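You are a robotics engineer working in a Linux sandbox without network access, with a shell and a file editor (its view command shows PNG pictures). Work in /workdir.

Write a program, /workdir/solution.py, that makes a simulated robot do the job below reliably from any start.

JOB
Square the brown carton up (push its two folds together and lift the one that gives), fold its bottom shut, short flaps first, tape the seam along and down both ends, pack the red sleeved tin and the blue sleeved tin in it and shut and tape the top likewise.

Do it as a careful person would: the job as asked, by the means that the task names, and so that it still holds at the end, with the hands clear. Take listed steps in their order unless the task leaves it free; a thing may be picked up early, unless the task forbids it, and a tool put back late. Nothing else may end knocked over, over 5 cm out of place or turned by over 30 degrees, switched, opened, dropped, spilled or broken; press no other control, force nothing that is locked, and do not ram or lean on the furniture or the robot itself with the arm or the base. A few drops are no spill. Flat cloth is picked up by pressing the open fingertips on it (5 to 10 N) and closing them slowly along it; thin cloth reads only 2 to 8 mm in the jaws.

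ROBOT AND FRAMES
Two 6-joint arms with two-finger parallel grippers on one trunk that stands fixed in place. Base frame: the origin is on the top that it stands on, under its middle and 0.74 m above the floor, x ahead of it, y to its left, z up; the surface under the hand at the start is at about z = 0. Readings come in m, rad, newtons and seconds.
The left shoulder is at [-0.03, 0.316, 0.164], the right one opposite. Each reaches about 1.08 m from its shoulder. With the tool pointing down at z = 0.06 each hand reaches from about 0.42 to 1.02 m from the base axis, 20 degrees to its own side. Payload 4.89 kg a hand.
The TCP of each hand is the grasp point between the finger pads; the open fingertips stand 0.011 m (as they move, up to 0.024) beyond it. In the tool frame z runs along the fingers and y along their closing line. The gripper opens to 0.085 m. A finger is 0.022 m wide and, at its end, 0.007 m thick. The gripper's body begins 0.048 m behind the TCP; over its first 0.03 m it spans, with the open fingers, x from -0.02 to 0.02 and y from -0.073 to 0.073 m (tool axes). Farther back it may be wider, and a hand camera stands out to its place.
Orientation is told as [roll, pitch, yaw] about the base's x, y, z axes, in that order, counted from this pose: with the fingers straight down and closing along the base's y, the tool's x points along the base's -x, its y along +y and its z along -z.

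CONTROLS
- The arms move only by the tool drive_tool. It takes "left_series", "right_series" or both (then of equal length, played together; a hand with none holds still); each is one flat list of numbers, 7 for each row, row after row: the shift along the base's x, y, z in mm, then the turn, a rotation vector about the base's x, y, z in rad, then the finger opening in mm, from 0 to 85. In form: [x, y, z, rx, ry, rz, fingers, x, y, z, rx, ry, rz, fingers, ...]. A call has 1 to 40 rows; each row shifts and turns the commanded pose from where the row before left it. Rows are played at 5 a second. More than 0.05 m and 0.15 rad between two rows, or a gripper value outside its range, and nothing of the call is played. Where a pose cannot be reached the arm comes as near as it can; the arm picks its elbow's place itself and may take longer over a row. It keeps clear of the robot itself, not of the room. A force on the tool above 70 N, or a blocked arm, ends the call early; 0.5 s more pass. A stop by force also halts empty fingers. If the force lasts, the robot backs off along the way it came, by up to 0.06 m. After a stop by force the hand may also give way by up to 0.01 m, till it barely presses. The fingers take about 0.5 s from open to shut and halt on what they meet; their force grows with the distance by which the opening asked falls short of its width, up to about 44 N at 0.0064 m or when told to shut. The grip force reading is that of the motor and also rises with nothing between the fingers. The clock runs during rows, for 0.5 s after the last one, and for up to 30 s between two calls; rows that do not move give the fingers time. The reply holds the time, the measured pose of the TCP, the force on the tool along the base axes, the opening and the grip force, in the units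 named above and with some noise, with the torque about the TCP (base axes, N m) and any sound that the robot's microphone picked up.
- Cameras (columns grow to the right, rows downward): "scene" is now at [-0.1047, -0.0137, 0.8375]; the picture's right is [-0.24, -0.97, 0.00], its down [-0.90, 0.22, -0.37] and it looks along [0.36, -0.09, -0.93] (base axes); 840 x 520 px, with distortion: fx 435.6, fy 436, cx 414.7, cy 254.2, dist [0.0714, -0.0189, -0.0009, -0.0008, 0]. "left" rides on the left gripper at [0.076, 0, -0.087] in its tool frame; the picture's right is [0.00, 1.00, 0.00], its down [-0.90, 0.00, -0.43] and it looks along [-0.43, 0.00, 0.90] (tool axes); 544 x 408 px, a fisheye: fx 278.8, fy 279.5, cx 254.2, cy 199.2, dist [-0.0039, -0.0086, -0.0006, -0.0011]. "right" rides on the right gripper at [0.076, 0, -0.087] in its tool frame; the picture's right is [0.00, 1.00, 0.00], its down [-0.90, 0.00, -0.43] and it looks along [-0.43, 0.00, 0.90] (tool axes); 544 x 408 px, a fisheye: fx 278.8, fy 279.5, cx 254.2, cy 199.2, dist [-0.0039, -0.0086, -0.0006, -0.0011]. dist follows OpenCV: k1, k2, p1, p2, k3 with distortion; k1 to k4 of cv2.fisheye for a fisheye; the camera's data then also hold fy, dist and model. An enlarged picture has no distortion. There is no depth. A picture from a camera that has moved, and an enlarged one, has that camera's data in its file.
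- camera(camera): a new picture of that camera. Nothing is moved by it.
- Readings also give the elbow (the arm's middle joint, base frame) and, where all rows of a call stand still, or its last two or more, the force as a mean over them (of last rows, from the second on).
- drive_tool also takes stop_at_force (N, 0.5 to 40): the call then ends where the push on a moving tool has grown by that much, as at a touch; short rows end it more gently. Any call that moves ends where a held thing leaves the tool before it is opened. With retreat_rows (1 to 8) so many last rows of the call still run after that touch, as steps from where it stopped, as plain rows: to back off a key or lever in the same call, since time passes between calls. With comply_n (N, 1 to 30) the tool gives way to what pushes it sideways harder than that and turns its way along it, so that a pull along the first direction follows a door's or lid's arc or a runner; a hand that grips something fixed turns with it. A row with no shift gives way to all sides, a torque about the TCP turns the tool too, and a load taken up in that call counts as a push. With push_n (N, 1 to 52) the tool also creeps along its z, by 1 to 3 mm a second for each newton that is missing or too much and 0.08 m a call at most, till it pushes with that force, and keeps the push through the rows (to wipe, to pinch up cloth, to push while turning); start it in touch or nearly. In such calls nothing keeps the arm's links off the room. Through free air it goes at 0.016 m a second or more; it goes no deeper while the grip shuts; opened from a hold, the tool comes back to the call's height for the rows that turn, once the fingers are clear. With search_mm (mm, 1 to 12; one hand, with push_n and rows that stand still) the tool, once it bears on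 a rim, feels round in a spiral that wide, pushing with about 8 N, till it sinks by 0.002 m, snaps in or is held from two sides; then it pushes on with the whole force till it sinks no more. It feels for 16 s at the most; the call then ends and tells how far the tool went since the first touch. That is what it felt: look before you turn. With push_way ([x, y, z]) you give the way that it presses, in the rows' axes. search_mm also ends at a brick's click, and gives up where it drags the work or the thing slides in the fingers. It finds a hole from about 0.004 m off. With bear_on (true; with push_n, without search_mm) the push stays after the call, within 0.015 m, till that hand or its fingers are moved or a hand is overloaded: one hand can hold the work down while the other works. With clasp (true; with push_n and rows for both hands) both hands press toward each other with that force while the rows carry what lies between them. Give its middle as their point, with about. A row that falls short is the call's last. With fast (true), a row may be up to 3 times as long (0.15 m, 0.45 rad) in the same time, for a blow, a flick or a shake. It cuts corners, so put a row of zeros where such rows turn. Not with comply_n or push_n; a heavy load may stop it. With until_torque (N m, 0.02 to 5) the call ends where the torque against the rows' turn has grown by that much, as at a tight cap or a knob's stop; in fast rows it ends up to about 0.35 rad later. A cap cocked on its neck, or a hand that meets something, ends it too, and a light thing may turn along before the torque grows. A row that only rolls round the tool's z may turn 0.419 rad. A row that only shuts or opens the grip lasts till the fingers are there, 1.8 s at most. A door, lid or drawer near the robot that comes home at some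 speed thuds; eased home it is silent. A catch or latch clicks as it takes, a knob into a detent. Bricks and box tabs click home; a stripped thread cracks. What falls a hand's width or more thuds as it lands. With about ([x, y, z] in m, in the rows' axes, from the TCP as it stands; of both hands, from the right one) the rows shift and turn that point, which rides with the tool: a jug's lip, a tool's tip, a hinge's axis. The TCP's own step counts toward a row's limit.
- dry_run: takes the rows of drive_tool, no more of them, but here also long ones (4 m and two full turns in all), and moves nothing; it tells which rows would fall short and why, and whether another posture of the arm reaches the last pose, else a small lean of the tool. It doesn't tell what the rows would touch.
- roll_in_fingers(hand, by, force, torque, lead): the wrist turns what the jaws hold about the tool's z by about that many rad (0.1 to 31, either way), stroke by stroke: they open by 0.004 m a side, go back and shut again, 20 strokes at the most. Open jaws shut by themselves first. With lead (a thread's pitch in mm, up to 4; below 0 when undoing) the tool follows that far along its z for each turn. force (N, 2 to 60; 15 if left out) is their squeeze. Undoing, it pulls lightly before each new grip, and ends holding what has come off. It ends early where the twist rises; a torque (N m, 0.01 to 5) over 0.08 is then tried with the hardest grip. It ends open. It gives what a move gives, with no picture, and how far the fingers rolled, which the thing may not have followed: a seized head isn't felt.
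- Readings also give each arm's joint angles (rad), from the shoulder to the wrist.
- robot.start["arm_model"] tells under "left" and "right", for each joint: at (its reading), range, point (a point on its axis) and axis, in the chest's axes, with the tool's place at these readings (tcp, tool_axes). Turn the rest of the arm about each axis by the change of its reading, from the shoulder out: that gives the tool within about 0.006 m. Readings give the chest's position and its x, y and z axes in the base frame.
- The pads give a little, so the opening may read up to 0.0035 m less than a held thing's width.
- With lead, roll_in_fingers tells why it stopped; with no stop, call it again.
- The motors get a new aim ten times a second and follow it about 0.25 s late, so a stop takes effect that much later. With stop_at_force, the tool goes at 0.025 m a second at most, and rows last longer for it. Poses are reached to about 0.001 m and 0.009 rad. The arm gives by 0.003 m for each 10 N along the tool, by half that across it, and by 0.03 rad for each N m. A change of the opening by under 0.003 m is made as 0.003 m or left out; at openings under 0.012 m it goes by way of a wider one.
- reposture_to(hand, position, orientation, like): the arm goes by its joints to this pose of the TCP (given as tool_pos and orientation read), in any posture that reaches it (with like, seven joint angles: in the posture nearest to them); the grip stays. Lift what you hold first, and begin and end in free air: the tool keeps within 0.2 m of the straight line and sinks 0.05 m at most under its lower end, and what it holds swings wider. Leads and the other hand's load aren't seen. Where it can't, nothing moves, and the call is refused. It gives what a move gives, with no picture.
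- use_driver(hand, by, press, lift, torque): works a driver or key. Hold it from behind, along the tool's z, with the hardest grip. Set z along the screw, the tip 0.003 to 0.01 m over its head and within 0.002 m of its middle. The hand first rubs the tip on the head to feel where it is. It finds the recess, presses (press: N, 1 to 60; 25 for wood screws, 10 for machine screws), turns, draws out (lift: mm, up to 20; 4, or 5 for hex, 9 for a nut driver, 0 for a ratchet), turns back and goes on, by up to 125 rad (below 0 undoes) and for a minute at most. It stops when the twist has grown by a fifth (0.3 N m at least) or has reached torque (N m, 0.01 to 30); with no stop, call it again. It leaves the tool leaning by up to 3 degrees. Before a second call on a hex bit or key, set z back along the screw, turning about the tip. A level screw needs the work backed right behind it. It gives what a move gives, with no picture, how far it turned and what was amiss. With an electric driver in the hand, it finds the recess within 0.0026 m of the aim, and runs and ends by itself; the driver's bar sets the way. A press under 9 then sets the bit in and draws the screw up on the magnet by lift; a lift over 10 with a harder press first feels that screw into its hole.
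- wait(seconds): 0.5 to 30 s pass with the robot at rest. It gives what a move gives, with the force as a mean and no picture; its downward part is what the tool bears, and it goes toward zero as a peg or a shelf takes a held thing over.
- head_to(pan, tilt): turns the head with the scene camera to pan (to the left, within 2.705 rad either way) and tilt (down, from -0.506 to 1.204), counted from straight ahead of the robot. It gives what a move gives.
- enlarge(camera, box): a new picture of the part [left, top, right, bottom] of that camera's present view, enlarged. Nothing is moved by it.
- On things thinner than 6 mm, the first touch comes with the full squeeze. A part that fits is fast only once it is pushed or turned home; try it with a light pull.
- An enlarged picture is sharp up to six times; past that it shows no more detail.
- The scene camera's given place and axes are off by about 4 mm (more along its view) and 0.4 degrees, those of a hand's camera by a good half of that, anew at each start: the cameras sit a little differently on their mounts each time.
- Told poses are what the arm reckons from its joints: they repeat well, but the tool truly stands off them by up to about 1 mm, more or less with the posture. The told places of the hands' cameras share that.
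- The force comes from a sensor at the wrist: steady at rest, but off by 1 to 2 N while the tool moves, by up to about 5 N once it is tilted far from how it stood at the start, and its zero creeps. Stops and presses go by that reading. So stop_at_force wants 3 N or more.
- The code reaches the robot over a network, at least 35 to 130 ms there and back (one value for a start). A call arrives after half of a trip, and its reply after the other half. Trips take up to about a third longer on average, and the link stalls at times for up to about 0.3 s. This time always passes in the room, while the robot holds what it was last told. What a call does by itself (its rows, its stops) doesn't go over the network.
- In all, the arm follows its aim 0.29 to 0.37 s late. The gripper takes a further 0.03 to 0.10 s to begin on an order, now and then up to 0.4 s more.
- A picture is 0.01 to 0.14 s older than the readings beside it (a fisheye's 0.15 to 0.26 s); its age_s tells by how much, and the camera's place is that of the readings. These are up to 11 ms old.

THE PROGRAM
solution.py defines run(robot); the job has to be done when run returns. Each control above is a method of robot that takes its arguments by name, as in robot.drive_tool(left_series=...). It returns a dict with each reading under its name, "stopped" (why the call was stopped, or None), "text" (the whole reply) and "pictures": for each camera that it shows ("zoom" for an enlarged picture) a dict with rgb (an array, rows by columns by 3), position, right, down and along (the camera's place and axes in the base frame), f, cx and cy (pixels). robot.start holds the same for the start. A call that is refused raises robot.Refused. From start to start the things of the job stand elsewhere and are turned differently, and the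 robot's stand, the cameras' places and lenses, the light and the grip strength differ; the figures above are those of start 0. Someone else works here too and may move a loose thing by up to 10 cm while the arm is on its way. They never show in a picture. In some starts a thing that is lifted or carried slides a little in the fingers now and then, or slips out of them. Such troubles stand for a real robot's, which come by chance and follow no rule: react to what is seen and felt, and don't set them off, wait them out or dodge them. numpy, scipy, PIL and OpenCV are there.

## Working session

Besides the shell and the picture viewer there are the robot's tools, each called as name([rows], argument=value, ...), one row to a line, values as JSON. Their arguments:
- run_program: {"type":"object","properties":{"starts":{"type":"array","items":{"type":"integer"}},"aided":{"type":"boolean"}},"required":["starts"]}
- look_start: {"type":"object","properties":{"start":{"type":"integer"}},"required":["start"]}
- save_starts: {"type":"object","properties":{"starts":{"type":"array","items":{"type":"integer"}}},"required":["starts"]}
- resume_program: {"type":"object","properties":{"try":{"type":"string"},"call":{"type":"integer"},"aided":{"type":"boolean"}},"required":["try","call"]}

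Start 0 reads:
time: 0.0
left_tool_pos: [0.3858, -0.0393, 0.317]
left_orientation: [0.0, 0.0, -0.002]
left_wrist_force: [0.0, 0.0, 0.0]
left_wrist_torque: [0.0, 0.0, 0.0]
left_grip_width: 0.0852
left_grip_force: 0.1
left_joint angles: [0.714, 0.133, 0.0, 1.506, 1.637, 1.571, 0.712]
left_elbow: [0.098, 0.3779, 0.585]
right_tool_pos: [0.4045, -0.4666, 0.2656]
right_orientation: [0.0, 0.0, 0.0]
right_wrist_force: [0.0, 0.0, 0.0]
right_wrist_torque: [0.0, 0.0, 0.0]
right_grip_width: 0.0852
right_grip_force: 0.1
right_joint angles: [-0.531, -0.407, 0.0, 2.098, 1.689, 1.571, -0.531]
right_elbow: [-0.082, -0.3291, 0.554]
chest position: [-0.0, -0.0, 0.1639]
chest axes: [[1.0, 0.0, 0.0], [0.0, 1.0, 0.0], [0.0, 0.0, 1.0]]
head pan, tilt: [-0.243, 1.192]
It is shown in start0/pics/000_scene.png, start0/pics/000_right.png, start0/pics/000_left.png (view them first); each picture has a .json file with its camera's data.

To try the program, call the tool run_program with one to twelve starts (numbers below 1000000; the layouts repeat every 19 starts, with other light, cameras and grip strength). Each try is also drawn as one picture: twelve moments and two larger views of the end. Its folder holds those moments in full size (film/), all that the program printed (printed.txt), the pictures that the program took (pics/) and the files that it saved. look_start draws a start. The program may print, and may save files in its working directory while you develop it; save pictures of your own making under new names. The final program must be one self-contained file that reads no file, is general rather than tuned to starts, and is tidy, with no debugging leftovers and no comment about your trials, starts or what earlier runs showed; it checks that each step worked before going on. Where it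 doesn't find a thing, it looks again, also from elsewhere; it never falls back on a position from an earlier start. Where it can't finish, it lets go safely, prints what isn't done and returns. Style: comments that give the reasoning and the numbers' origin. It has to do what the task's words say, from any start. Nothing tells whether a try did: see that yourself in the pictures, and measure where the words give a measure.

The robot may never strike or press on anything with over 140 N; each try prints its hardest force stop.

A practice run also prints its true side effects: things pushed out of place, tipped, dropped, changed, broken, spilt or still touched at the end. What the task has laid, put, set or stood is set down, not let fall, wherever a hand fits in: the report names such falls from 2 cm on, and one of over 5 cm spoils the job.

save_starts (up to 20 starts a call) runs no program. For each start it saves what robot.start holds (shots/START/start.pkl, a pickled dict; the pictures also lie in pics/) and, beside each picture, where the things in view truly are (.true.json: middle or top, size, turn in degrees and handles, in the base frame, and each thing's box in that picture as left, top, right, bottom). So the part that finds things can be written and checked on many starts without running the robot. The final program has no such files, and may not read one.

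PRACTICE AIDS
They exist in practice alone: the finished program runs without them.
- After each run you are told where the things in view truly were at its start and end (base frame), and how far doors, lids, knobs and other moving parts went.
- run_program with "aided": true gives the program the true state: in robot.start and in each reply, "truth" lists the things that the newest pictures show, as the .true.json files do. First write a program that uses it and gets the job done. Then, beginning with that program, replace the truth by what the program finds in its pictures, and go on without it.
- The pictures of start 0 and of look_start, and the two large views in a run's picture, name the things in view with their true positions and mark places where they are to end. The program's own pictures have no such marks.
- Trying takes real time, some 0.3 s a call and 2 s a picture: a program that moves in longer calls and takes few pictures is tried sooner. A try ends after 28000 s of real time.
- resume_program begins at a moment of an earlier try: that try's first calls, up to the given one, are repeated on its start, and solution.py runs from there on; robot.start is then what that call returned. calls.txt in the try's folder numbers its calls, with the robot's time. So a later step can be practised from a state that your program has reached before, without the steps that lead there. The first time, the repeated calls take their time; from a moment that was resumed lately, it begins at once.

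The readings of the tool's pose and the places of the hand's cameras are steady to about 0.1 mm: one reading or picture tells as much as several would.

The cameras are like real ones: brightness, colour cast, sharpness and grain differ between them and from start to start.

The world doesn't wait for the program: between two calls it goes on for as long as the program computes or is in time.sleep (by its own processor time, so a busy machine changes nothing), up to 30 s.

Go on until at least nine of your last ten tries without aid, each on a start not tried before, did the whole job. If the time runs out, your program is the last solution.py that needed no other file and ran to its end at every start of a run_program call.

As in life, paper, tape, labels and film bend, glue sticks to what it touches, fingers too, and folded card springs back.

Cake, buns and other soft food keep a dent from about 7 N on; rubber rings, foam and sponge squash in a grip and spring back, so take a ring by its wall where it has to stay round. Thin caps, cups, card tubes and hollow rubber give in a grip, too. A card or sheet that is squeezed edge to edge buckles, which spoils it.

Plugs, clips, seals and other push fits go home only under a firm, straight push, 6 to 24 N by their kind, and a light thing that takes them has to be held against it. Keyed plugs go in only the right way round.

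```bash
cd /workdir; ls -laR . | head -50; cat start0/pics/*.json; nproc; free -g; python3 -V; pip list 2>/dev/null
```

```text
.:
total 16
drwxr-xr-x  4 agent agent 4096 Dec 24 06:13 .
drwxr-xr-x 22 root  root  4096 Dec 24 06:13 ..
drwxr-xr-x  2 agent agent 4096 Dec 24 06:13 pics
drwxr-xr-x  3 agent agent 4096 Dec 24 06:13 start0

./pics:
total 8
drwxr-xr-x 2 agent agent 4096 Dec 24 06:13 .
drwxr-xr-x 4 agent agent 4096 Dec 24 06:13 ..

./start0:
total 12
drwxr-xr-x 3 agent agent 4096 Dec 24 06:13 .
drwxr-xr-x 4 agent agent 4096 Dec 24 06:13 ..
drwxr-xr-x 2 agent agent 4096 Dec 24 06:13 pics

./start0/pics:
total 1204
drwxr-xr-x 2 agent agent   4096 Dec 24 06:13 .
drwxr-xr-x 3 agent agent   4096 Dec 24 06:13 ..
-rw-r--r-- 1 agent agent    277 Jan  1  1970 000_left.json
-rw-r--r-- 1 agent agent 302742 Jan  1  1970 000_left.png
-rw-r--r-- 1 agent agent    276 Jan  1  1970 000_right.json
-rw-r--r-- 1 agent agent 350437 Jan  1  1970 000_right.png
-rw-r--r-- 1 agent agent    280 Jan  1  1970 000_scene.json
-rw-r--r-- 1 agent agent 554070 Jan  1  1970 000_scene.png
{"position": [0.3099, -0.0391, 0.4043], "right": [0.0008, 1.0, -0.0016], "down": [0.9024, -0.0001, 0.4308], "along": [0.4308, -0.0017, -0.9024], "f": 278.8, "cx": 254.2, "cy": 199.2, "fy": 279.5, "dist": [-0.0039, -0.0086, -0.0006, -0.0011], "model": "fisheye", "age_s": 0.197}{"position": [0.3288, -0.4667, 0.352], "right": [-0.0013, 1.0, -0.0018], "down": [0.9021, 0.0019, 0.4314], "along": [0.4314, -0.0011, -0.9021], "f": 278.8, "cx": 254.2, "cy": 199.2, "fy": 279.5, "dist": [-0.0039, -0.0086, -0.0006, -0.0011], "model": "fisheye", "age_s": 0.155}{"position": [-0.1047, -0.0137, 0.8375], "right": [-0.2402, -0.9707, 0.0], "down": [-0.902, 0.2232, -0.3695], "along": [0.3587, -0.0887, -0.9292], "f": 435.6, "cx": 414.7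, "cy": 254.2, "fy": 436.0, "dist": [0.0714, -0.0189, -0.0009, -0.0008, 0], "model": "radial", "age_s": 0.045}2
               total        used        free      shared  buff/cache   available
Mem:               3           0           3           0           0           3
Swap:              0           0           0
Python 3.13.15
```

View /workdir/start0/pics/000_scene.png

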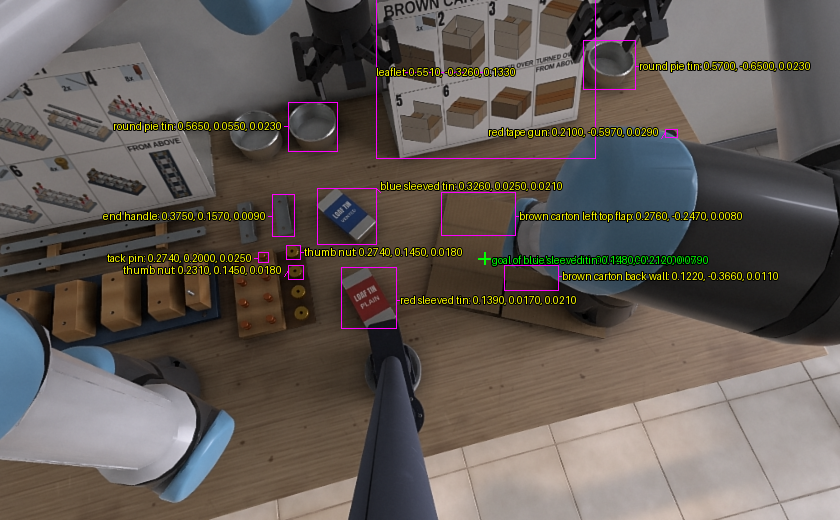

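View /workdir/start0/pics/000_left.png

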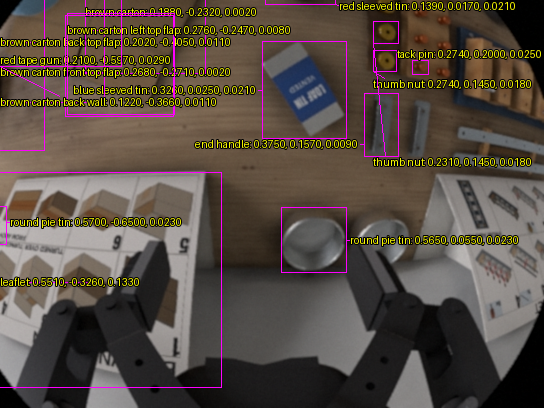

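View /workdir/start0/pics/000_right.png

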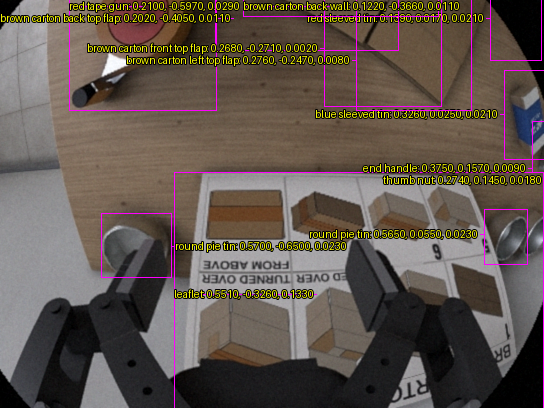

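save_starts(starts=[0,1,2,3,4,5,6,7,8,9,10,11,12,13,14,15,16,17,18])

```text
shots/0: start.pkl, pics/000_scene.true.json, pics/000_right.true.json, pics/000_left.true.json
shots/1: start.pkl, pics/000_scene.true.json, pics/000_right.true.json, pics/000_left.true.json
shots/2: start.pkl, pics/000_scene.true.json, pics/000_right.true.json, pics/000_left.true.json
shots/3: start.pkl, pics/000_scene.true.json, pics/000_right.true.json, pics/000_left.true.json
shots/4: start.pkl, pics/000_scene.true.json, pics/000_right.true.json, pics/000_left.true.json
shots/5: start.pkl, pics/000_scene.true.json, pics/000_right.true.json, pics/000_left.true.json
shots/6: start.pkl, pics/000_scene.true.json, pics/000_right.true.json, pics/000_left.true.json
shots/7: start.pkl, pics/000_scene.true.json, pics/000_right.true.json, pics/000_left.true.json
shots/8: start.pkl, pics/000_scene.true.json, pics/000_right.true.json, pics/000_left.true.json
shots/9: start.pkl, pics/000_scene.true.json, pics/000_right.true.json, pics/000_left.true.json
shots/10: start.pkl, pics/000_scene.true.json, pics/000_right.true.json, pics/000_left.true.json
shots/11: start.pkl, pics/000_scene.true.json, pics/000_right.true.json, pics/000_left.true.json
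shots/12: start.pkl, pics/000_scene.true.json, pics/000_right.true.json, pics/000_left.true.json
shots/13: start.pkl, pics/000_scene.true.json, pics/000_right.true.json, pics/000_left.true.json
shots/14: start.pkl, pics/000_scene.true.json, pics/000_right.true.json, pics/000_left.true.json
shots/15: start.pkl, pics/000_scene.true.json, pics/000_right.true.json, pics/000_left.true.json
shots/16: start.pkl, pics/000_scene.true.json, pics/000_right.true.json, pics/000_left.true.json
shots/17: start.pkl, pics/000_scene.true.json, pics/000_right.true.json, pics/000_left.true.json
shots/18: start.pkl, pics/000_scene.true.json, pics/000_right.true.json, pics/000_left.true.json
```

```bash
cd /workdir; cat shots/0/pics/000_scene.true.json; echo; cat shots/0/pics/000_right.true.json; echo; python3 -c "
import pickle
d=pickle.load(open('shots/0/start.pkl','rb'))
for k,v in d.items():
    if k=='pictures':
        for c,p in v.items():
            print(c,{kk:(vv if kk!='rgb' else vv.shape) for kk,vv in p.items()})
    else: print(k,':',v)
"; python3 -c "
import numpy, scipy, cv2, PIL
print(numpy.__version__, scipy.__version__, cv2.__version__, PIL.__version__)"; python3 -c "import matplotlib"; python3 -c "import mujoco"; which gcc g++
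```

```text
{"time_s": 0.0, "things": [{"name": "brown carton", "centre": [0.188, -0.232, 0.002], "size": [0.2, 0.101, 0.004], "yaw": -116.0, "tilt": 0, "foot_top_z": [0.0, 0.004]}, {"name": "red sleeved tin", "centre": [0.139, 0.017, 0.021], "size": [0.057, 0.117, 0.042], "yaw": -73.0, "tilt": 0, "foot_top_z": [0.0, 0.042], "box": [341, 267, 396, 328]}, {"name": "brown carton inside", "top": [0.148, -0.212, 0.079], "size": [0.188, 0.138], "yaw": -116.0}, {"name": "blue sleeved tin", "centre": [0.326, 0.025, 0.021], "size": [0.057, 0.117, 0.042], "yaw": -56.0, "tilt": 0, "foot_top_z": [0.0, 0.042], "box": [317, 188, 376, 244]}, {"name": "leaflet", "centre": [0.551, -0.326, 0.133], "size": [0.42, 0.193, 0.265], "yaw": -90.0, "tilt": 0, "foot_top_z": [0.0, 0.265], "box": [376, -18, 595, 158]}, {"name": "red tape gun", "centre": [0.21, -0.597, 0.029], "size": [0.307, 0.125, 0.058], "yaw": -13.0, "tilt": 0, "foot_top_z": [0.0, 0.058], "handles": [[0.115, -0.593, 0.029]], "box": [665, 129, 677, 137]}, {"name": "brown carton back top flap", "centre": [0.202, -0.405, 0.011], "handles": [[0.229, -0.419, 0.011]], "moves": "turns", "axis": [0.44, 0.9, 0.0], "pivot": [0.168, -0.389, 0.011], "now": 0.0, "shut_open": [90.0, 0.0]}, {"name": "round pie tin", "centre": [0.57, -0.65, 0.023], "size": [0.1, 0.1, 0.045], "yaw": -90.0, "tilt": 0, "foot_top_z": [0.0, 0.045], "box": [583, 40, 635, 89]}, {"name": "brown carton front top flap", "centre": [0.268, -0.271, 0.002], "handles": [[0.295, -0.284, 0.002]], "moves": "turns", "axis": [-0.44, -0.9, 0.0], "pivot": [0.234, -0.254, 0.002], "now": 0.0, "shut_open": [90.0, 0.0]}, {"name": "brown carton left top flap", "centre": [0.276, -0.247, 0.008], "handles": [[0.302, -0.26, 0.008]], "moves": "turns", "axis": [0.44, 0.9, -0.03], "pivot": [0.241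, -0.23, 0.008], "now": 0.0, "shut_open": [90.0, 0.0], "box": [441, 192, 515, 235]}, {"name": "round pie tin", "centre": [0.565, 0.055, 0.023], "size": [0.1, 0.1, 0.045], "yaw": -90.0, "tilt": 0, "foot_top_z": [0.0, 0.045], "box": [288, 102, 337, 151]}, {"name": "thumb nut", "centre": [0.274, 0.145, 0.018], "size": [0.025, 0.024, 0.027], "yaw": -90.0, "tilt": 0, "foot_top_z": [0.004, 0.031], "box": [286, 245, 300, 259]}, {"name": "end handle", "centre": [0.375, 0.157, 0.009], "size": [0.032, 0.096, 0.017], "yaw": -90.0, "tilt": 0, "foot_top_z": [0.0, 0.017], "box": [272, 194, 294, 236]}, {"name": "thumb nut", "centre": [0.231, 0.145, 0.018], "size": [0.025, 0.024, 0.027], "yaw": -90.0, "tilt": 0, "foot_top_z": [0.004, 0.031], "box": [288, 265, 303, 279]}, {"name": "tack pin", "centre": [0.274, 0.2, 0.025], "size": [0.014, 0.014, 0.04], "yaw": -90.0, "tilt": 0, "foot_top_z": [0.005, 0.045], "box": [258, 252, 268, 262]}, {"name": "brown carton back wall", "centre": [0.122, -0.366, 0.011], "moves": "turns", "axis": [-0.9, 0.44, 0.0], "pivot": [0.078, -0.456, 0.009], "now": 178.0, "shut_open": [90.0, 0.0], "box": [504, 265, 558, 290]}]}
{"time_s": 0.0, "things": [{"name": "brown carton", "centre": [0.188, -0.232, 0.002], "size": [0.2, 0.101, 0.004], "yaw": -116.0, "tilt": 0, "foot_top_z": [0.0, 0.004]}, {"name": "red sleeved tin", "centre": [0.139, 0.017, 0.021], "size": [0.057, 0.117, 0.042], "yaw": -73.0, "tilt": 0, "foot_top_z": [0.0, 0.042], "box": [490, -21, 541, 60]}, {"name": "brown carton inside", "top": [0.148, -0.212, 0.079], "size": [0.188, 0.138], "yaw": -116.0}, {"name": "blue sleeved tin", "centre": [0.326, 0.025, 0.021], "size": [0.057, 0.117, 0.042], "yaw": -56.0, "tilt": 0, "foot_top_z": [0.0, 0.042], "box": [504, 70, 549, 159]}, {"name": "leaflet", "centre":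 [0.551, -0.326, 0.133], "size": [0.42, 0.193, 0.265], "yaw": -90.0, "tilt": 0, "foot_top_z": [0.0, 0.265], "box": [174, 172, 543, 422]}, {"name": "red tape gun", "centre": [0.21, -0.597, 0.029], "size": [0.307, 0.125, 0.058], "yaw": -13.0, "tilt": 0, "foot_top_z": [0.0, 0.058], "handles": [[0.115, -0.593, 0.029]], "box": [69, -109, 216, 110]}, {"name": "brown carton back top flap", "centre": [0.202, -0.405, 0.011], "handles": [[0.229, -0.419, 0.011]], "moves": "turns", "axis": [0.44, 0.9, 0.0], "pivot": [0.168, -0.389, 0.011], "now": 0.0, "shut_open": [90.0, 0.0], "box": [215, -69, 398, 50]}, {"name": "round pie tin", "centre": [0.57, -0.65, 0.023], "size": [0.1, 0.1, 0.045], "yaw": -90.0, "tilt": 0, "foot_top_z": [0.0, 0.045], "box": [101, 213, 171, 277]}, {"name": "brown carton front top flap", "centre": [0.268, -0.271, 0.002], "handles": [[0.295, -0.284, 0.002]], "moves": "turns", "axis": [-0.44, -0.9, 0.0], "pivot": [0.234, -0.254, 0.002], "now": 0.0, "shut_open": [90.0, 0.0], "box": [324, -8, 441, 106]}, {"name": "brown carton left top flap", "centre": [0.276, -0.247, 0.008], "handles": [[0.302, -0.26, 0.008]], "moves": "turns", "axis": [0.44, 0.9, -0.03], "pivot": [0.241, -0.23, 0.008], "now": 0.0, "shut_open": [90.0, 0.0], "box": [356, -8, 471, 110]}, {"name": "round pie tin", "centre": [0.565, 0.055, 0.023], "size": [0.1, 0.1, 0.045], "yaw": -90.0, "tilt": 0, "foot_top_z": [0.0, 0.045], "box": [484, 209, 527, 264]}, {"name": "thumb nut", "centre": [0.274, 0.145, 0.018], "size": [0.025, 0.024, 0.027], "yaw": -90.0, "tilt": 0, "foot_top_z": [0.004, 0.031], "box": [547, 97, 554, 109]}, {"name": "end handle", "centre": [0.375, 0.157, 0.009], "size": [0.032, 0.096, 0.017], "yaw": -90.0, "tilt": 0, "foot_top_z": [0.0, 0.017], "box": [532, 121, 556, 172]}, {"name": "thumb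 nut", "centre": [0.231, 0.145, 0.018], "size": [0.025, 0.024, 0.027], "yaw": -90.0, "tilt": 0, "foot_top_z": [0.004, 0.031]}, {"name": "tack pin", "centre": [0.274, 0.2, 0.025], "size": [0.014, 0.014, 0.04], "yaw": -90.0, "tilt": 0, "foot_top_z": [0.005, 0.045]}, {"name": "brown carton back wall", "centre": [0.122, -0.366, 0.011], "moves": "turns", "axis": [-0.9, 0.44, 0.0], "pivot": [0.078, -0.456, 0.009], "now": 178.0, "shut_open": [90.0, 0.0], "box": [243, -96, 438, 16]}]}
stopped : None
text : time: 0.0
left_tool_pos: [0.3858, -0.0393, 0.317]
left_orientation: [0.0, 0.0, -0.002]
left_wrist_force: [0.0, 0.0, 0.0]
left_wrist_torque: [0.0, 0.0, 0.0]
left_grip_width: 0.0852
left_grip_force: 0.1
left_joint angles: [0.714, 0.133, 0.0, 1.506, 1.637, 1.571, 0.712]
left_elbow: [0.098, 0.3779, 0.585]
right_tool_pos: [0.4045, -0.4666, 0.2656]
right_orientation: [0.0, 0.0, 0.0]
right_wrist_force: [0.0, 0.0, 0.0]
right_wrist_torque: [0.0, 0.0, 0.0]
right_grip_width: 0.0852
right_grip_force: 0.1
right_joint angles: [-0.531, -0.407, 0.0, 2.098, 1.689, 1.571, -0.531]
right_elbow: [-0.082, -0.3291, 0.554]
chest position: [-0.0, -0.0, 0.1639]
chest axes: [[1.0, 0.0, 0.0], [0.0, 1.0, 0.0], [0.0, 0.0, 1.0]]
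head pan, tilt: [-0.243, 1.192]
time : 0.0
left_tool_pos : [0.3858, -0.0393, 0.317]
left_orientation : [0.0, 0.0, -0.002]
left_wrist_force : [0.0, 0.0, 0.0]
left_wrist_torque : [0.0, 0.0, 0.0]
left_grip_width : 0.0852
left_grip_force : 0.1
left_joint angles : [0.714, 0.133, 0.0, 1.506, 1.637, 1.571, 0.712]
left_elbow : [0.098, 0.3779, 0.585]
right_tool_pos : [0.4045, -0.4666, 0.2656]
right_orientation : [0.0, 0.0, 0.0]
right_wrist_force : [0.0, 0.0, 0.0]
right_wrist_torque : [0.0, 0.0, 0.0]
right_grip_width : 0.0852
right_grip_force : 0.1
right_joint angles : [-0.531, -0.407, 0.0, 2.098, 1.689, 1.571, -0.531]
right_elbow : [-0.082, -0.3291, 0.554]
chest position : [-0.0, -0.0, 0.1639]
chest axes : [[1.0, 0.0, 0.0], [0.0, 1.0, 0.0], [0.0, 0.0, 1.0]]
head pan, tilt : [-0.243, 1.192]
scene {'position': array([-0.1047, -0.0137,  0.8375]), 'right': array([-0.2402, -0.9707,  0.    ]), 'down': array([-0.902 ,  0.2232, -0.3695]), 'along': array([ 0.3587, -0.0887, -0.9292]), 'f': 435.6, 'cx': 414.7, 'cy': 254.2, 'fy': 436.0, 'dist': array([ 0.0714, -0.0189, -0.0009, -0.0008,  0.    ]), 'model': 'radial', 'age_s': 0.045, 'rgb': (520, 840, 3)}
right {'position': array([ 0.3288, -0.4667,  0.352 ]), 'right': array([-0.0013,  1.    , -0.0018]), 'down': array([0.9021, 0.0019, 0.4314]), 'along': array([ 0.4314, -0.0011, -0.9021]), 'f': 278.8, 'cx': 254.2, 'cy': 199.2, 'fy': 279.5, 'dist': array([-0.0039, -0.0086, -0.0006, -0.0011]), 'model': 'fisheye', 'age_s': 0.155, 'rgb': (408, 544, 3)}
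left {'position': array([ 0.3099, -0.0391,  0.4043]), 'right': array([ 8.0e-04,  1.0e+00, -1.6e-03]), 'down': array([ 9.024e-01, -1.000e-04,  4.308e-01]), 'along': array([ 0.4308, -0.0017, -0.9024]), 'f': 278.8, 'cx': 254.2, 'cy': 199.2, 'fy': 279.5, 'dist': array([-0.0039, -0.0086, -0.0006, -0.0011]), 'model': 'fisheye', 'age_s': 0.197, 'rgb': (408, 544, 3)}
arm_model : {'left': {'at': [0.71314, 0.13195, 0.0, 1.50587, 1.63747, 1.57045, 0.71157], 'range': [[-2.96706, 2.96706], [-1.65806, 1.95477], [0.0, 0.0], [0.03491, 2.86234], [-1.15192, 4.76475], [-2.96706, 2.96706], [-3.05433, 3.05433]], 'point': [[0.06, 0.42, 0.0], [-0.0303, 0.3156, 0.0], [-0.0303, 0.3156, 0.0], [0.0977, 0.3781, 0.4213], [0.3935, 0.1222, 0.3951], [0.3104, 0.0262, 0.3951], [0.386, -0.0392, 0.2951]], 'axis': [[0.0, 0.0, -1.0], [0.6542, 0.7563, 0.0], [0.0, 0.0, 0.0], [0.6542, 0.7563, 0.0], [-0.6542, -0.7563, 0.0], [0.7563, -0.6542, -0.0003], [0.0005, 0.0001, 1.0]], 'slides': [False, False, False, False, False, False, False], 'tcp': [0.3859, -0.0392, 0.153], 'tool_axes': [[-1.0, 0.0016, 0.0005], [0.0016, 1.0, -0.0001], [-0.0005, -0.0001, -1.0]]}, 'right': {'at': [-0.53006, -0.40736, 0.0, 2.09736, 1.69018, 1.5708, -0.53041], 'range': [[-2.96706, 2.96706], [-1.65806, 1.95477], [0.0, 0.0], [0.03491, 2.86234], [-1.15192, 4.76475], [-2.96706, 2.96706], [-3.05433, 3.05433]], 'point': [[0.06, -0.42, 0.0], [0.1298, -0.3009, 0.0], [0.1298, -0.3009, 0.0], [-0.0817, -0.3288, 0.3903], [0.2541, -0.5256, 0.3436], [0.3183, -0.416, 0.3436], [0.4046, -0.4666, 0.2436]], 'axis': [[0.0, 0.0, 1.0], [0.5056, 0.8628, 0.0], [0.0, 0.0, 0.0], [0.5056, 0.8628, 0.0], [-0.5056, -0.8628, 0.0], [-0.8628, 0.5056, -0.0001], [0.0001, 0.0, -1.0]], 'slides': [False, False, False, False, False, False, False], 'tcp': [0.4046, -0.4666, 0.1016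], 'tool_axes': [[-1.0, -0.0003, -0.0001], [-0.0003, 1.0, 0.0], [0.0001, 0.0, -1.0]]}}
2.3.5 1.16.1 4.12.0 12.3.0Traceback (most recent call last):
  File "<string>", line 1, in <module>
    import matplotlib
ModuleNotFoundError: No module named 'matplotlib'
which: no gcc in (/usr/local/sbin:/usr/local/bin:/usr/sbin:/usr/bin:/sbin:/bin)
which: no g++ in (/usr/local/sbin:/usr/local/bin:/usr/sbin:/usr/bin:/sbin:/bin)
```

```bash
cd /workdir; cat > /tmp/ls.py <<'E'
import json,pickle,glob
for s in range(19):
    d=pickle.load(open(f'shots/{s}/start.pkl','rb'))
    th={}
    for c in ['scene','left','right']:
        for t in json.load(open(f'shots/{s}/pics/000_{c}.true.json'))['things']:
            th.setdefault(t['name'],[])
            k={a:b for a,b in t.items() if a not in('box','name','foot_top_z','tilt')}
            if k not in th[t['name']]: th[t['name']].append(k)
    print('=====',s,d['left_tool_pos'],d['right_tool_pos'],d['head pan, tilt'],d['pictures']['scene']['position'], d['chest position'])
    for n in th:
        if any(w in n for w in['sleeved','tape','leaflet']) or n in('brown carton','brown carton inside','brown carton back wall'):
            print('  ',n,th[n])
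    print('   others:',[ (n,[k.get('centre',k.get('top'))[:2] for k in th[n]]) for n in th if not any(w in n for w in['sleeved','tape','leaflet','brown carton'])])
E
python3 /tmp/ls.py
```

```text
===== 0 [0.3858, -0.0393, 0.317] [0.4045, -0.4666, 0.2656] [-0.243, 1.192] [-0.1047 -0.0137  0.8375] [-0.0, -0.0, 0.1639]
   brown carton [{'centre': [0.188, -0.232, 0.002], 'size': [0.2, 0.101, 0.004], 'yaw': -116.0}]
   red sleeved tin [{'centre': [0.139, 0.017, 0.021], 'size': [0.057, 0.117, 0.042], 'yaw': -73.0}]
   brown carton inside [{'top': [0.148, -0.212, 0.079], 'size': [0.188, 0.138], 'yaw': -116.0}]
   blue sleeved tin [{'centre': [0.326, 0.025, 0.021], 'size': [0.057, 0.117, 0.042], 'yaw': -56.0}]
   leaflet [{'centre': [0.551, -0.326, 0.133], 'size': [0.42, 0.193, 0.265], 'yaw': -90.0}]
   red tape gun [{'centre': [0.21, -0.597, 0.029], 'size': [0.307, 0.125, 0.058], 'yaw': -13.0, 'handles': [[0.115, -0.593, 0.029]]}]
   brown carton back wall [{'centre': [0.122, -0.366, 0.011], 'moves': 'turns', 'axis': [-0.9, 0.44, 0.0], 'pivot': [0.078, -0.456, 0.009], 'now': 178.0, 'shut_open': [90.0, 0.0]}]
   others: [('round pie tin', [[0.57, -0.65], [0.565, 0.055]]), ('thumb nut', [[0.274, 0.145], [0.231, 0.145]]), ('end handle', [[0.375, 0.157]]), ('tack pin', [[0.274, 0.2]])]
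===== 1 [0.3088, 0.7814, 0.2589] [0.4664, 0.0849, 0.295] [0.229, 1.086] [-0.0969  0.0146  0.844 ] [-0.0, -0.0002, 0.1639]
   brown carton [{'centre': [0.305, 0.1, 0.002], 'size': [0.2, 0.101, 0.004], 'yaw': -83.0}]
   red sleeved tin [{'centre': [0.218, 0.287, 0.021], 'size': [0.057, 0.117, 0.042], 'yaw': -137.0}]
   brown carton inside [{'top': [0.261, 0.095, 0.079], 'size': [0.188, 0.138], 'yaw': -83.0}]
   blue sleeved tin [{'centre': [0.439, 0.297, 0.021], 'size': [0.057, 0.117, 0.042], 'yaw': -126.0}]
   leaflet [{'centre': [0.578, -0.007, 0.133], 'size': [0.42, 0.193, 0.265], 'yaw': -95.0}, {'centre': [0.597, 0.75, 0.133], 'size': [0.42, 0.193, 0.265], 'yaw': -90.0}]
   brown carton back wall [{'centre': [0.323, -0.049, 0.011], 'moves': 'turns', 'axis': [-0.99, -0.12, 0.0], 'pivot': [0.335, -0.148, 0.009], 'now': 178.0, 'shut_open': [90.0, 0.0]}]
   others: [('flat strap', [[0.418, 0.75], [0.466, 0.75]]), ('tack pin', [[0.324, 0.495], [0.281, 0.495], [0.238, 0.495]])]
===== 2 [0.5605, -0.0271, 0.3288] [0.2073, -0.92, 0.2905] [-0.822, 1.1] [-0.1167 -0.0467  0.8431] [0.0, -0.0002, 0.164]
   red sleeved tin [{'centre': [0.213, -0.409, 0.021], 'size': [0.057, 0.117, 0.042], 'yaw': -15.0}]
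   brown carton inside [{'top': [0.135, -0.673, 0.079], 'size': [0.188, 0.138], 'yaw': -44.0}]
   blue sleeved tin [{'centre': [0.483, -0.457, 0.021], 'size': [0.057, 0.117, 0.042], 'yaw': -83.0}]
   leaflet [{'centre': [0.597, 0.05, 0.133], 'size': [0.42, 0.193, 0.265], 'yaw': -90.0}]
   red tape gun [{'centre': [0.268, -0.961, 0.029], 'size': [0.307, 0.125, 0.058], 'yaw': 17.0, 'handles': [[0.184, -1.005, 0.029]]}]
   brown carton back wall [{'centre': [0.274, -0.745, 0.011], 'moves': 'turns', 'axis': [-0.7, -0.72, 0.0], 'pivot': [0.345, -0.815, 0.009], 'now': 178.0, 'shut_open': [90.0, 0.0]}]
   others: [('flat strap', [[0.466, 0.05], [0.418, 0.05]]), ('round pie tin', [[0.62, -0.27]]), ('end handle', [[0.425, -0.218]])]
===== 3 [0.5875, 0.2266, 0.3408] [0.5024, -0.2489, 0.3304] [0.005, 1.15] [-9.99e-02  3.00e-04  8.40e-01] [0.0001, 0.0, 0.1641]
   brown carton [{'centre': [0.202, -0.074, 0.002], 'size': [0.2, 0.101, 0.004], 'yaw': -111.0}]
   red sleeved tin [{'centre': [0.172, 0.115, 0.021], 'size': [0.057, 0.117, 0.042], 'yaw': 73.0}]
   brown carton inside [{'top': [0.16, -0.058, 0.079], 'size': [0.188, 0.138], 'yaw': -111.0}]
   blue sleeved tin [{'centre': [0.394, 0.057, 0.021], 'size': [0.057, 0.117, 0.042], 'yaw': -152.0}]
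   leaflet [{'centre': [0.596, -0.189, 0.133], 'size': [0.42, 0.193, 0.265], 'yaw': -88.0}]
   red tape gun [{'centre': [0.3, -0.508, 0.029], 'size': [0.307, 0.125, 0.058], 'yaw': -11.0, 'handles': [[0.204, -0.507, 0.029]]}]
   others: [('round pie tin', [[0.62, 0.28], [0.615, 0.155]]), ('end handle', [[0.425, 0.257], [0.425, 0.332]]), ('tack pin', [[0.324, 0.3], [0.324, 0.345]]), ('thumb nut', [[0.324, 0.245]])]
===== 4 [0.4742, -0.0237, 0.2939] [0.4959, -0.5932, 0.2389] [-0.475, 1.196] [-0.1096 -0.0259  0.8373] [0.0001, 0.0001, 0.164]
   brown carton [{'centre': [0.212, -0.233, 0.002], 'size': [0.2, 0.101, 0.004], 'yaw': -58.0}]
   red sleeved tin [{'centre': [0.155, -0.039, 0.021], 'size': [0.057, 0.117, 0.042], 'yaw': 139.0}]
   brown carton inside [{'top': [0.174, -0.257, 0.079], 'size': [0.188, 0.138], 'yaw': -58.0}]
   blue sleeved tin [{'centre': [0.411, -0.003, 0.021], 'size': [0.057, 0.117, 0.042], 'yaw': -76.0}]
   red tape gun [{'centre': [0.258, -0.601, 0.029], 'size': [0.307, 0.125, 0.058], 'yaw': 30.0, 'handles': [[0.186, -0.663, 0.029]]}]
   leaflet [{'centre': [0.572, -0.31, 0.133], 'size': [0.42, 0.193, 0.265], 'yaw': -89.0}]
   others: [('round pie tin', [[0.62, -0.7], [0.615, 0.005], [0.62, 0.13]]), ('end handle', [[0.425, 0.107], [0.425, 0.182]]), ('thumb nut', [[0.324, 0.095], [0.281, 0.095]]), ('tack pin', [[0.324, 0.15], [0.281, 0.15]])]
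===== 5 [0.5534, -0.093, 0.2534] [0.4682, -0.5313, 0.3092] [-0.171, 1.052] [-0.0941 -0.0114  0.8462] [0.0, 0.0001, 0.164]
   brown carton [{'centre': [0.309, -0.267, 0.002], 'size': [0.2, 0.101, 0.004], 'yaw': -92.0}]
   red sleeved tin [{'centre': [0.299, -0.048, 0.021], 'size': [0.057, 0.117, 0.042], 'yaw': 4.0}]
   brown carton inside [{'top': [0.265, -0.265, 0.079], 'size': [0.188, 0.138], 'yaw': -92.0}]
   blue sleeved tin [{'centre': [0.429, 0.0, 0.021], 'size': [0.057, 0.117, 0.042], 'yaw': -70.0}]
   leaflet [{'centre': [0.532, -0.359, 0.133], 'size': [0.42, 0.193, 0.265], 'yaw': -91.0}]
   red tape gun [{'centre': [0.229, -0.578, 0.029], 'size': [0.307, 0.125, 0.058], 'yaw': -5.0, 'handles': [[0.134, -0.588, 0.029]]}]
   brown carton back wall [{'centre': [0.303, -0.417, 0.011], 'moves': 'turns', 'axis': [-1.0, 0.04, 0.0], 'pivot': [0.299, -0.517, 0.009], 'now': 178.0, 'shut_open': [90.0, 0.0]}]
   others: [('round pie tin', [[0.615, 0.005], [0.62, 0.13], [0.62, -0.7]]), ('end handle', [[0.425, 0.107]]), ('thumb nut', [[0.324, 0.095]])]
===== 6 [0.3826, -0.068, 0.2983] [0.4369, -0.524, 0.2733] [-0.497, 1.171] [-0.1086 -0.0279  0.8387] [0.0002, -0.0001, 0.1638]
   red sleeved tin [{'centre': [0.2, -0.065, 0.021], 'size': [0.057, 0.117, 0.042], 'yaw': 18.0}]
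   brown carton inside [{'top': [0.081, -0.289, 0.079], 'size': [0.188, 0.138], 'yaw': -7.0}]
   blue sleeved tin [{'centre': [0.432, -0.045, 0.021], 'size': [0.057, 0.117, 0.042], 'yaw': 35.0}]
   leaflet [{'centre': [0.54, -0.413, 0.133], 'size': [0.42, 0.193, 0.265], 'yaw': -88.0}]
   red tape gun [{'centre': [0.193, -0.611, 0.029], 'size': [0.307, 0.125, 0.058], 'yaw': 26.0, 'handles': [[0.117, -0.667, 0.029]]}]
   others: [('thumb nut', [[0.274, 0.045], [0.231, 0.045], [0.188, 0.045]]), ('end handle', [[0.375, 0.057], [0.375, 0.132]]), ('tack pin', [[0.274, 0.1], [0.231, 0.1], [0.274, 0.145]]), ('round pie tin', [[0.565, -0.045], [0.57, -0.75]])]
===== 7 [0.4749, 0.0015, 0.2732] [0.3999, -0.4838, 0.3066] [-0.347, 1.105] [-0.1004 -0.0216  0.8428] [0.0001, 0.0, 0.164]
   brown carton [{'centre': [0.333, -0.222, 0.002], 'size': [0.2, 0.101, 0.004], 'yaw': -128.0}]
   red sleeved tin [{'centre': [0.107, -0.09, 0.021], 'size': [0.057, 0.117, 0.042], 'yaw': -79.0}]
   brown carton inside [{'top': [0.298, -0.195, 0.079], 'size': [0.188, 0.138], 'yaw': -128.0}]
   blue sleeved tin [{'centre': [0.416, -0.023, 0.021], 'size': [0.057, 0.117, 0.042], 'yaw': -165.0}]
   leaflet [{'centre': [0.586, -0.37, 0.133], 'size': [0.42, 0.193, 0.265], 'yaw': -91.0}]
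   red tape gun [{'centre': [0.236, -0.634, 0.029], 'size': [0.307, 0.125, 0.058], 'yaw': 24.0, 'handles': [[0.157, -0.688, 0.029]]}]
   others: [('end handle', [[0.425, 0.107], [0.425, 0.182]]), ('round pie tin', [[0.615, 0.005], [0.62, 0.13]]), ('thumb nut', [[0.324, 0.095], [0.281, 0.095]]), ('tack pin', [[0.324, 0.15], [0.281, 0.15], [0.324, 0.195]])]
===== 8 [0.4745, -0.0184, 0.2901] [0.5581, -0.5807, 0.2614] [-0.545, 1.201] [-0.1118 -0.0291  0.837 ] [0.0002, 0.0, 0.1641]
   brown carton [{'centre': [0.235, -0.269, 0.002], 'size': [0.2, 0.101, 0.004], 'yaw': -87.0}]
   red sleeved tin [{'centre': [0.125, -0.041, 0.021], 'size': [0.057, 0.117, 0.042], 'yaw': -175.0}]
   brown carton inside [{'top': [0.19, -0.271, 0.079], 'size': [0.188, 0.138], 'yaw': -87.0}]
   blue sleeved tin [{'centre': [0.311, -0.031, 0.021], 'size': [0.057, 0.117, 0.042], 'yaw': 39.0}]
   leaflet [{'centre': [0.579, -0.368, 0.133], 'size': [0.42, 0.193, 0.265], 'yaw': -88.0}]
   others: [('round pie tin', [[0.62, -0.7], [0.615, 0.005], [0.62, 0.13]]), ('end handle', [[0.425, 0.107], [0.425, 0.182]]), ('thumb nut', [[0.324, 0.095], [0.281, 0.095]]), ('tack pin', [[0.324, 0.15], [0.281, 0.15], [0.324, 0.195]])]
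===== 9 [0.5524, 0.2584, 0.252] [0.5292, -0.1869, 0.2532] [0.133, 1.079] [-0.0955  0.0086  0.8444] [0.0002, -0.0001, 0.164]
   brown carton [{'centre': [0.322, -0.069, 0.002], 'size': [0.2, 0.101, 0.004], 'yaw': -99.0}]
   red sleeved tin [{'centre': [0.17, 0.149, 0.021], 'size': [0.057, 0.117, 0.042], 'yaw': -48.0}]
   brown carton inside [{'top': [0.278, -0.062, 0.079], 'size': [0.188, 0.138], 'yaw': -99.0}]
   blue sleeved tin [{'centre': [0.371, 0.124, 0.021], 'size': [0.057, 0.117, 0.042], 'yaw': -124.0}]
   leaflet [{'centre': [0.587, -0.079, 0.133], 'size': [0.42, 0.193, 0.265], 'yaw': -91.0}]
   brown carton back wall [{'centre': [0.3, -0.217, 0.011], 'moves': 'turns', 'axis': [-0.99, 0.15, 0.0], 'pivot': [0.284, -0.316, 0.009], 'now': 178.0, 'shut_open': [90.0, 0.0]}]
   others: [('round pie tin', [[0.615, 0.205], [0.62, 0.33]]), ('end handle', [[0.425, 0.307], [0.425, 0.382]]), ('thumb nut', [[0.324, 0.295]]), ('tack pin', [[0.324, 0.35], [0.324, 0.395]])]
===== 10 [0.4371, 0.5016, 0.3162] [0.4746, -0.003, 0.2771] [0.668, 0.997] [-0.1046  0.0438  0.85  ] [0.0001, -0.0001, 0.164]
   brown carton [{'centre': [0.331, 0.018, 0.002], 'size': [0.2, 0.101, 0.004], 'yaw': -94.0}]
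   red sleeved tin [{'centre': [0.183, 0.247, 0.021], 'size': [0.057, 0.117, 0.042], 'yaw': 105.0}]
   brown carton inside [{'top': [0.286, 0.021, 0.079], 'size': [0.188, 0.138], 'yaw': -94.0}]
   blue sleeved tin [{'centre': [0.397, 0.302, 0.021], 'size': [0.057, 0.117, 0.042], 'yaw': -60.0}]
   leaflet [{'centre': [0.584, -0.051, 0.133], 'size': [0.42, 0.193, 0.265], 'yaw': -88.0}]
   brown carton back wall [{'centre': [0.321, -0.132, 0.011], 'moves': 'turns', 'axis': [-1.0, 0.07, 0.0], 'pivot': [0.314, -0.231, 0.009], 'now': 178.0, 'shut_open': [90.0, 0.0]}]
   others: [('tack pin', [[0.324, 0.495], [0.324, 0.45], [0.281, 0.495], [0.281, 0.45]]), ('end handle', [[0.425, 0.482], [0.425, 0.407]])]
===== 11 [0.4697, -0.0671, 0.2383] [0.4049, -0.4746, 0.2869] [-0.475, 1.119] [-0.1045 -0.0284  0.8419] [0.0, 0.0001, 0.1641]
   brown carton [{'centre': [0.248, -0.287, 0.002], 'size': [0.2, 0.101, 0.004], 'yaw': -74.0}]
   red sleeved tin [{'centre': [0.227, -0.093, 0.021], 'size': [0.057, 0.117, 0.042], 'yaw': 29.0}]
   brown carton inside [{'top': [0.205, -0.299, 0.079], 'size': [0.188, 0.138], 'yaw': -74.0}]
   blue sleeved tin [{'centre': [0.403, -0.094, 0.021], 'size': [0.057, 0.117, 0.042], 'yaw': 72.0}]
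   leaflet [{'centre': [0.59, -0.362, 0.133], 'size': [0.42, 0.193, 0.265], 'yaw': -90.0}]
   brown carton back wall [{'centre': [0.288, -0.431, 0.011], 'moves': 'turns', 'axis': [-0.96, -0.27, 0.0], 'pivot': [0.315, -0.527, 0.009], 'now': 178.0, 'shut_open': [90.0, 0.0]}]
   red tape gun [{'centre': [0.207, -0.613, 0.029], 'size': [0.307, 0.125, 0.058], 'yaw': -4.0, 'handles': [[0.112, -0.623, 0.029]]}]
   others: [('round pie tin', [[0.615, 0.005], [0.62, 0.13]]), ('end handle', [[0.425, 0.107]]), ('thumb nut', [[0.324, 0.095], [0.281, 0.095]]), ('tack pin', [[0.324, 0.15]])]
===== 12 [0.536, 0.1659, 0.2782] [0.5842, -0.3927, 0.3373] [0.309, 1.059] [-0.0967  0.0202  0.8457] [-0.0001, -0.0001, 0.1639]
   brown carton [{'centre': [0.245, -0.103, 0.002], 'size': [0.2, 0.101, 0.004], 'yaw': -81.0}]
   red sleeved tin [{'centre': [0.197, 0.086, 0.021], 'size': [0.057, 0.117, 0.042], 'yaw': -26.0}]
   brown carton inside [{'top': [0.201, -0.11, 0.079], 'size': [0.188, 0.138], 'yaw': -81.0}]
   blue sleeved tin [{'centre': [0.449, 0.073, 0.021], 'size': [0.057, 0.117, 0.042], 'yaw': 61.0}]
   leaflet [{'centre': [0.577, -0.241, 0.133], 'size': [0.42, 0.193, 0.265], 'yaw': -88.0}]
   others: [('round pie tin', [[0.615, 0.105], [0.62, 0.23], [0.62, -0.6]]), ('end handle', [[0.425, 0.207], [0.425, 0.282]]), ('thumb nut', [[0.324, 0.195], [0.281, 0.195]]), ('tack pin', [[0.324, 0.25], [0.324, 0.295], [0.281, 0.25], [0.281, 0.295]])]
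===== 13 [0.5611, -0.0042, 0.3056] [0.4826, -0.447, 0.2806] [-0.091, 1.11] [-0.0973 -0.0058  0.8424] [-0.0001, 0.0001, 0.164]
   brown carton [{'centre': [0.281, -0.216, 0.002], 'size': [0.2, 0.101, 0.004], 'yaw': -113.0}]
   red sleeved tin [{'centre': [0.181, 0.02, 0.021], 'size': [0.057, 0.117, 0.042], 'yaw': -172.0}]
   brown carton inside [{'top': [0.24, -0.199, 0.079], 'size': [0.188, 0.138], 'yaw': -113.0}]
   blue sleeved tin [{'centre': [0.428, 0.068, 0.021], 'size': [0.057, 0.117, 0.042], 'yaw': 66.0}]
   leaflet [{'centre': [0.522, -0.263, 0.133], 'size': [0.42, 0.193, 0.265], 'yaw': -98.0}]
   brown carton back wall [{'centre': [0.223, -0.355, 0.011], 'moves': 'turns', 'axis': [-0.92, 0.39, 0.0], 'pivot': [0.184, -0.447, 0.009], 'now': 178.0, 'shut_open': [90.0, 0.0]}]
   red tape gun [{'centre': [0.189, -0.587, 0.029], 'size': [0.307, 0.125, 0.058], 'yaw': -9.0, 'handles': [[0.094, -0.588, 0.029]]}]
   others: [('round pie tin', [[0.565, 0.055], [0.57, 0.18], [0.57, -0.65]]), ('end handle', [[0.375, 0.157], [0.375, 0.232]])]
===== 14 [0.4711, -0.0549, 0.2776] [0.4146, -0.6127, 0.2388] [-0.15, 1.138] [-0.0997 -0.0091  0.8407] [-0.0001, -0.0001, 0.1641]
   brown carton [{'centre': [0.166, -0.209, 0.002], 'size': [0.2, 0.101, 0.004], 'yaw': -86.0}]
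   red sleeved tin [{'centre': [0.147, 0.007, 0.021], 'size': [0.057, 0.117, 0.042], 'yaw': -118.0}]
   brown carton inside [{'top': [0.122, -0.213, 0.079], 'size': [0.188, 0.138], 'yaw': -86.0}]
   blue sleeved tin [{'centre': [0.435, 0.021, 0.021], 'size': [0.057, 0.117, 0.042], 'yaw': 115.0}]
   red tape gun [{'centre': [0.216, -0.574, 0.029], 'size': [0.307, 0.125, 0.058], 'yaw': -10.0, 'handles': [[0.121, -0.574, 0.029]]}]
   leaflet [{'centre': [0.519, -0.265, 0.133], 'size': [0.42, 0.193, 0.265], 'yaw': -87.0}]
   others: [('round pie tin', [[0.57, -0.65], [0.565, 0.055], [0.57, 0.18]]), ('end handle', [[0.375, 0.157]]), ('thumb nut', [[0.274, 0.145]])]
===== 15 [0.6196, 0.2069, 0.2971] [0.5629, -0.2962, 0.2955] [-0.197, 1.126] [-0.0994 -0.0121  0.8414] [-0.0001, -0.0001, 0.1639]
   brown carton [{'centre': [0.206, -0.139, 0.002], 'size': [0.2, 0.101, 0.004], 'yaw': -101.0}]
   red sleeved tin [{'centre': [0.305, 0.08, 0.021], 'size': [0.057, 0.117, 0.042], 'yaw': 13.0}]
   brown carton inside [{'top': [0.162, -0.131, 0.079], 'size': [0.188, 0.138], 'yaw': -101.0}]
   blue sleeved tin [{'centre': [0.449, 0.093, 0.021], 'size': [0.057, 0.117, 0.042], 'yaw': -72.0}]
   leaflet [{'centre': [0.585, -0.184, 0.133], 'size': [0.42, 0.193, 0.265], 'yaw': -91.0}, {'centre': [0.597, 0.55, 0.133], 'size': [0.42, 0.193, 0.265], 'yaw': -90.0}]
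   others: [('round pie tin', [[0.62, 0.23], [0.615, 0.105], [0.62, -0.6]]), ('end handle', [[0.425, 0.207], [0.425, 0.282]]), ('tack pin', [[0.324, 0.25], [0.324, 0.295]]), ('thumb nut', [[0.324, 0.195]])]
===== 16 [0.5575, 0.2414, 0.236] [0.6148, -0.2916, 0.3008] [-0.056, 1.094] [-0.096  -0.0036  0.8434] [0.0001, -0.0002, 0.1638]
   brown carton [{'centre': [0.25, -0.112, 0.002], 'size': [0.2, 0.101, 0.004], 'yaw': -103.0}]
   red sleeved tin [{'centre': [0.162, 0.115, 0.021], 'size': [0.057, 0.117, 0.042], 'yaw': -26.0}]
   brown carton inside [{'top': [0.207, -0.102, 0.079], 'size': [0.188, 0.138], 'yaw': -103.0}]
   blue sleeved tin [{'centre': [0.388, 0.12, 0.021], 'size': [0.057, 0.117, 0.042], 'yaw': 171.0}]
   leaflet [{'centre': [0.593, -0.146, 0.133], 'size': [0.42, 0.193, 0.265], 'yaw': -92.0}]
   others: [('round pie tin', [[0.62, 0.28], [0.615, 0.155]]), ('end handle', [[0.425, 0.257], [0.425, 0.332]]), ('tack pin', [[0.324, 0.3], [0.324, 0.345], [0.281, 0.3], [0.281, 0.345], [0.238, 0.3]]), ('thumb nut', [[0.324, 0.245], [0.281, 0.245]])]
===== 17 [0.5466, 0.1263, 0.3153] [0.463, -0.3168, 0.2383] [0.024, 1.089] [-0.0956  0.0015  0.8438] [-0.0, -0.0001, 0.1639]
   brown carton [{'centre': [0.158, -0.09, 0.002], 'size': [0.2, 0.101, 0.004], 'yaw': -81.0}]
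   red sleeved tin [{'centre': [0.177, 0.09, 0.021], 'size': [0.057, 0.117, 0.042], 'yaw': 108.0}]
   brown carton inside [{'top': [0.114, -0.097, 0.079], 'size': [0.188, 0.138], 'yaw': -81.0}]
   blue sleeved tin [{'centre': [0.417, 0.069, 0.021], 'size': [0.057, 0.117, 0.042], 'yaw': -179.0}]
   leaflet [{'centre': [0.574, -0.271, 0.133], 'size': [0.42, 0.193, 0.265], 'yaw': -86.0}]
   red tape gun [{'centre': [0.284, -0.555, 0.029], 'size': [0.307, 0.125, 0.058], 'yaw': 15.0, 'handles': [[0.198, -0.596, 0.029]]}]
   brown carton back wall [{'centre': [0.181, -0.238, 0.011], 'moves': 'turns', 'axis': [-0.99, -0.15, 0.0], 'pivot': [0.196, -0.337, 0.009], 'now': 178.0, 'shut_open': [90.0, 0.0]}]
   others: [('round pie tin', [[0.615, 0.105], [0.62, 0.23], [0.62, -0.6]]), ('end handle', [[0.425, 0.207], [0.425, 0.282]]), ('thumb nut', [[0.324, 0.195]]), ('tack pin', [[0.324, 0.25], [0.324, 0.295]])]
===== 18 [0.5603, 0.0301, 0.3041] [0.5647, -0.5374, 0.316] [-0.271, 1.143] [-0.1017 -0.0161  0.8403] [0.0002, 0.0001, 0.1639]
   brown carton [{'centre': [0.204, -0.159, 0.002], 'size': [0.2, 0.101, 0.004], 'yaw': -62.0}]
   red sleeved tin [{'centre': [0.142, 0.051, 0.021], 'size': [0.057, 0.117, 0.042], 'yaw': -167.0}]
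   brown carton inside [{'top': [0.164, -0.18, 0.079], 'size': [0.188, 0.138], 'yaw': -62.0}]
   blue sleeved tin [{'centre': [0.454, -0.025, 0.021], 'size': [0.057, 0.117, 0.042], 'yaw': -129.0}]
   leaflet [{'centre': [0.525, -0.321, 0.133], 'size': [0.42, 0.193, 0.265], 'yaw': -92.0}]
   red tape gun [{'centre': [0.249, -0.548, 0.029], 'size': [0.307, 0.125, 0.058], 'yaw': 2.0, 'handles': [[0.156, -0.569, 0.029]]}]
   others: [('round pie tin', [[0.615, 0.105], [0.62, -0.6], [0.62, 0.23]]), ('end handle', [[0.425, 0.207], [0.425, 0.282]]), ('thumb nut', [[0.324, 0.195], [0.281, 0.195]]), ('tack pin', [[0.324, 0.25]])]
```

```bash
cd /workdir; mkdir -p v; python3 -c "
import cv2,numpy as np
for g in range(4):
    ims=[cv2.imread(f'shots/{s}/pics/000_scene.png') for s in range(g*6,min(19,g*6+6))]
    while len(ims)<6: ims.append(ims[0]*0)
    im=np.vstack([np.hstack(ims[i:i+2]) for i in (0,2,4)])
    cv2.imwrite(f'v/m{g}.png',im)
"
```

```text
(no output)
```

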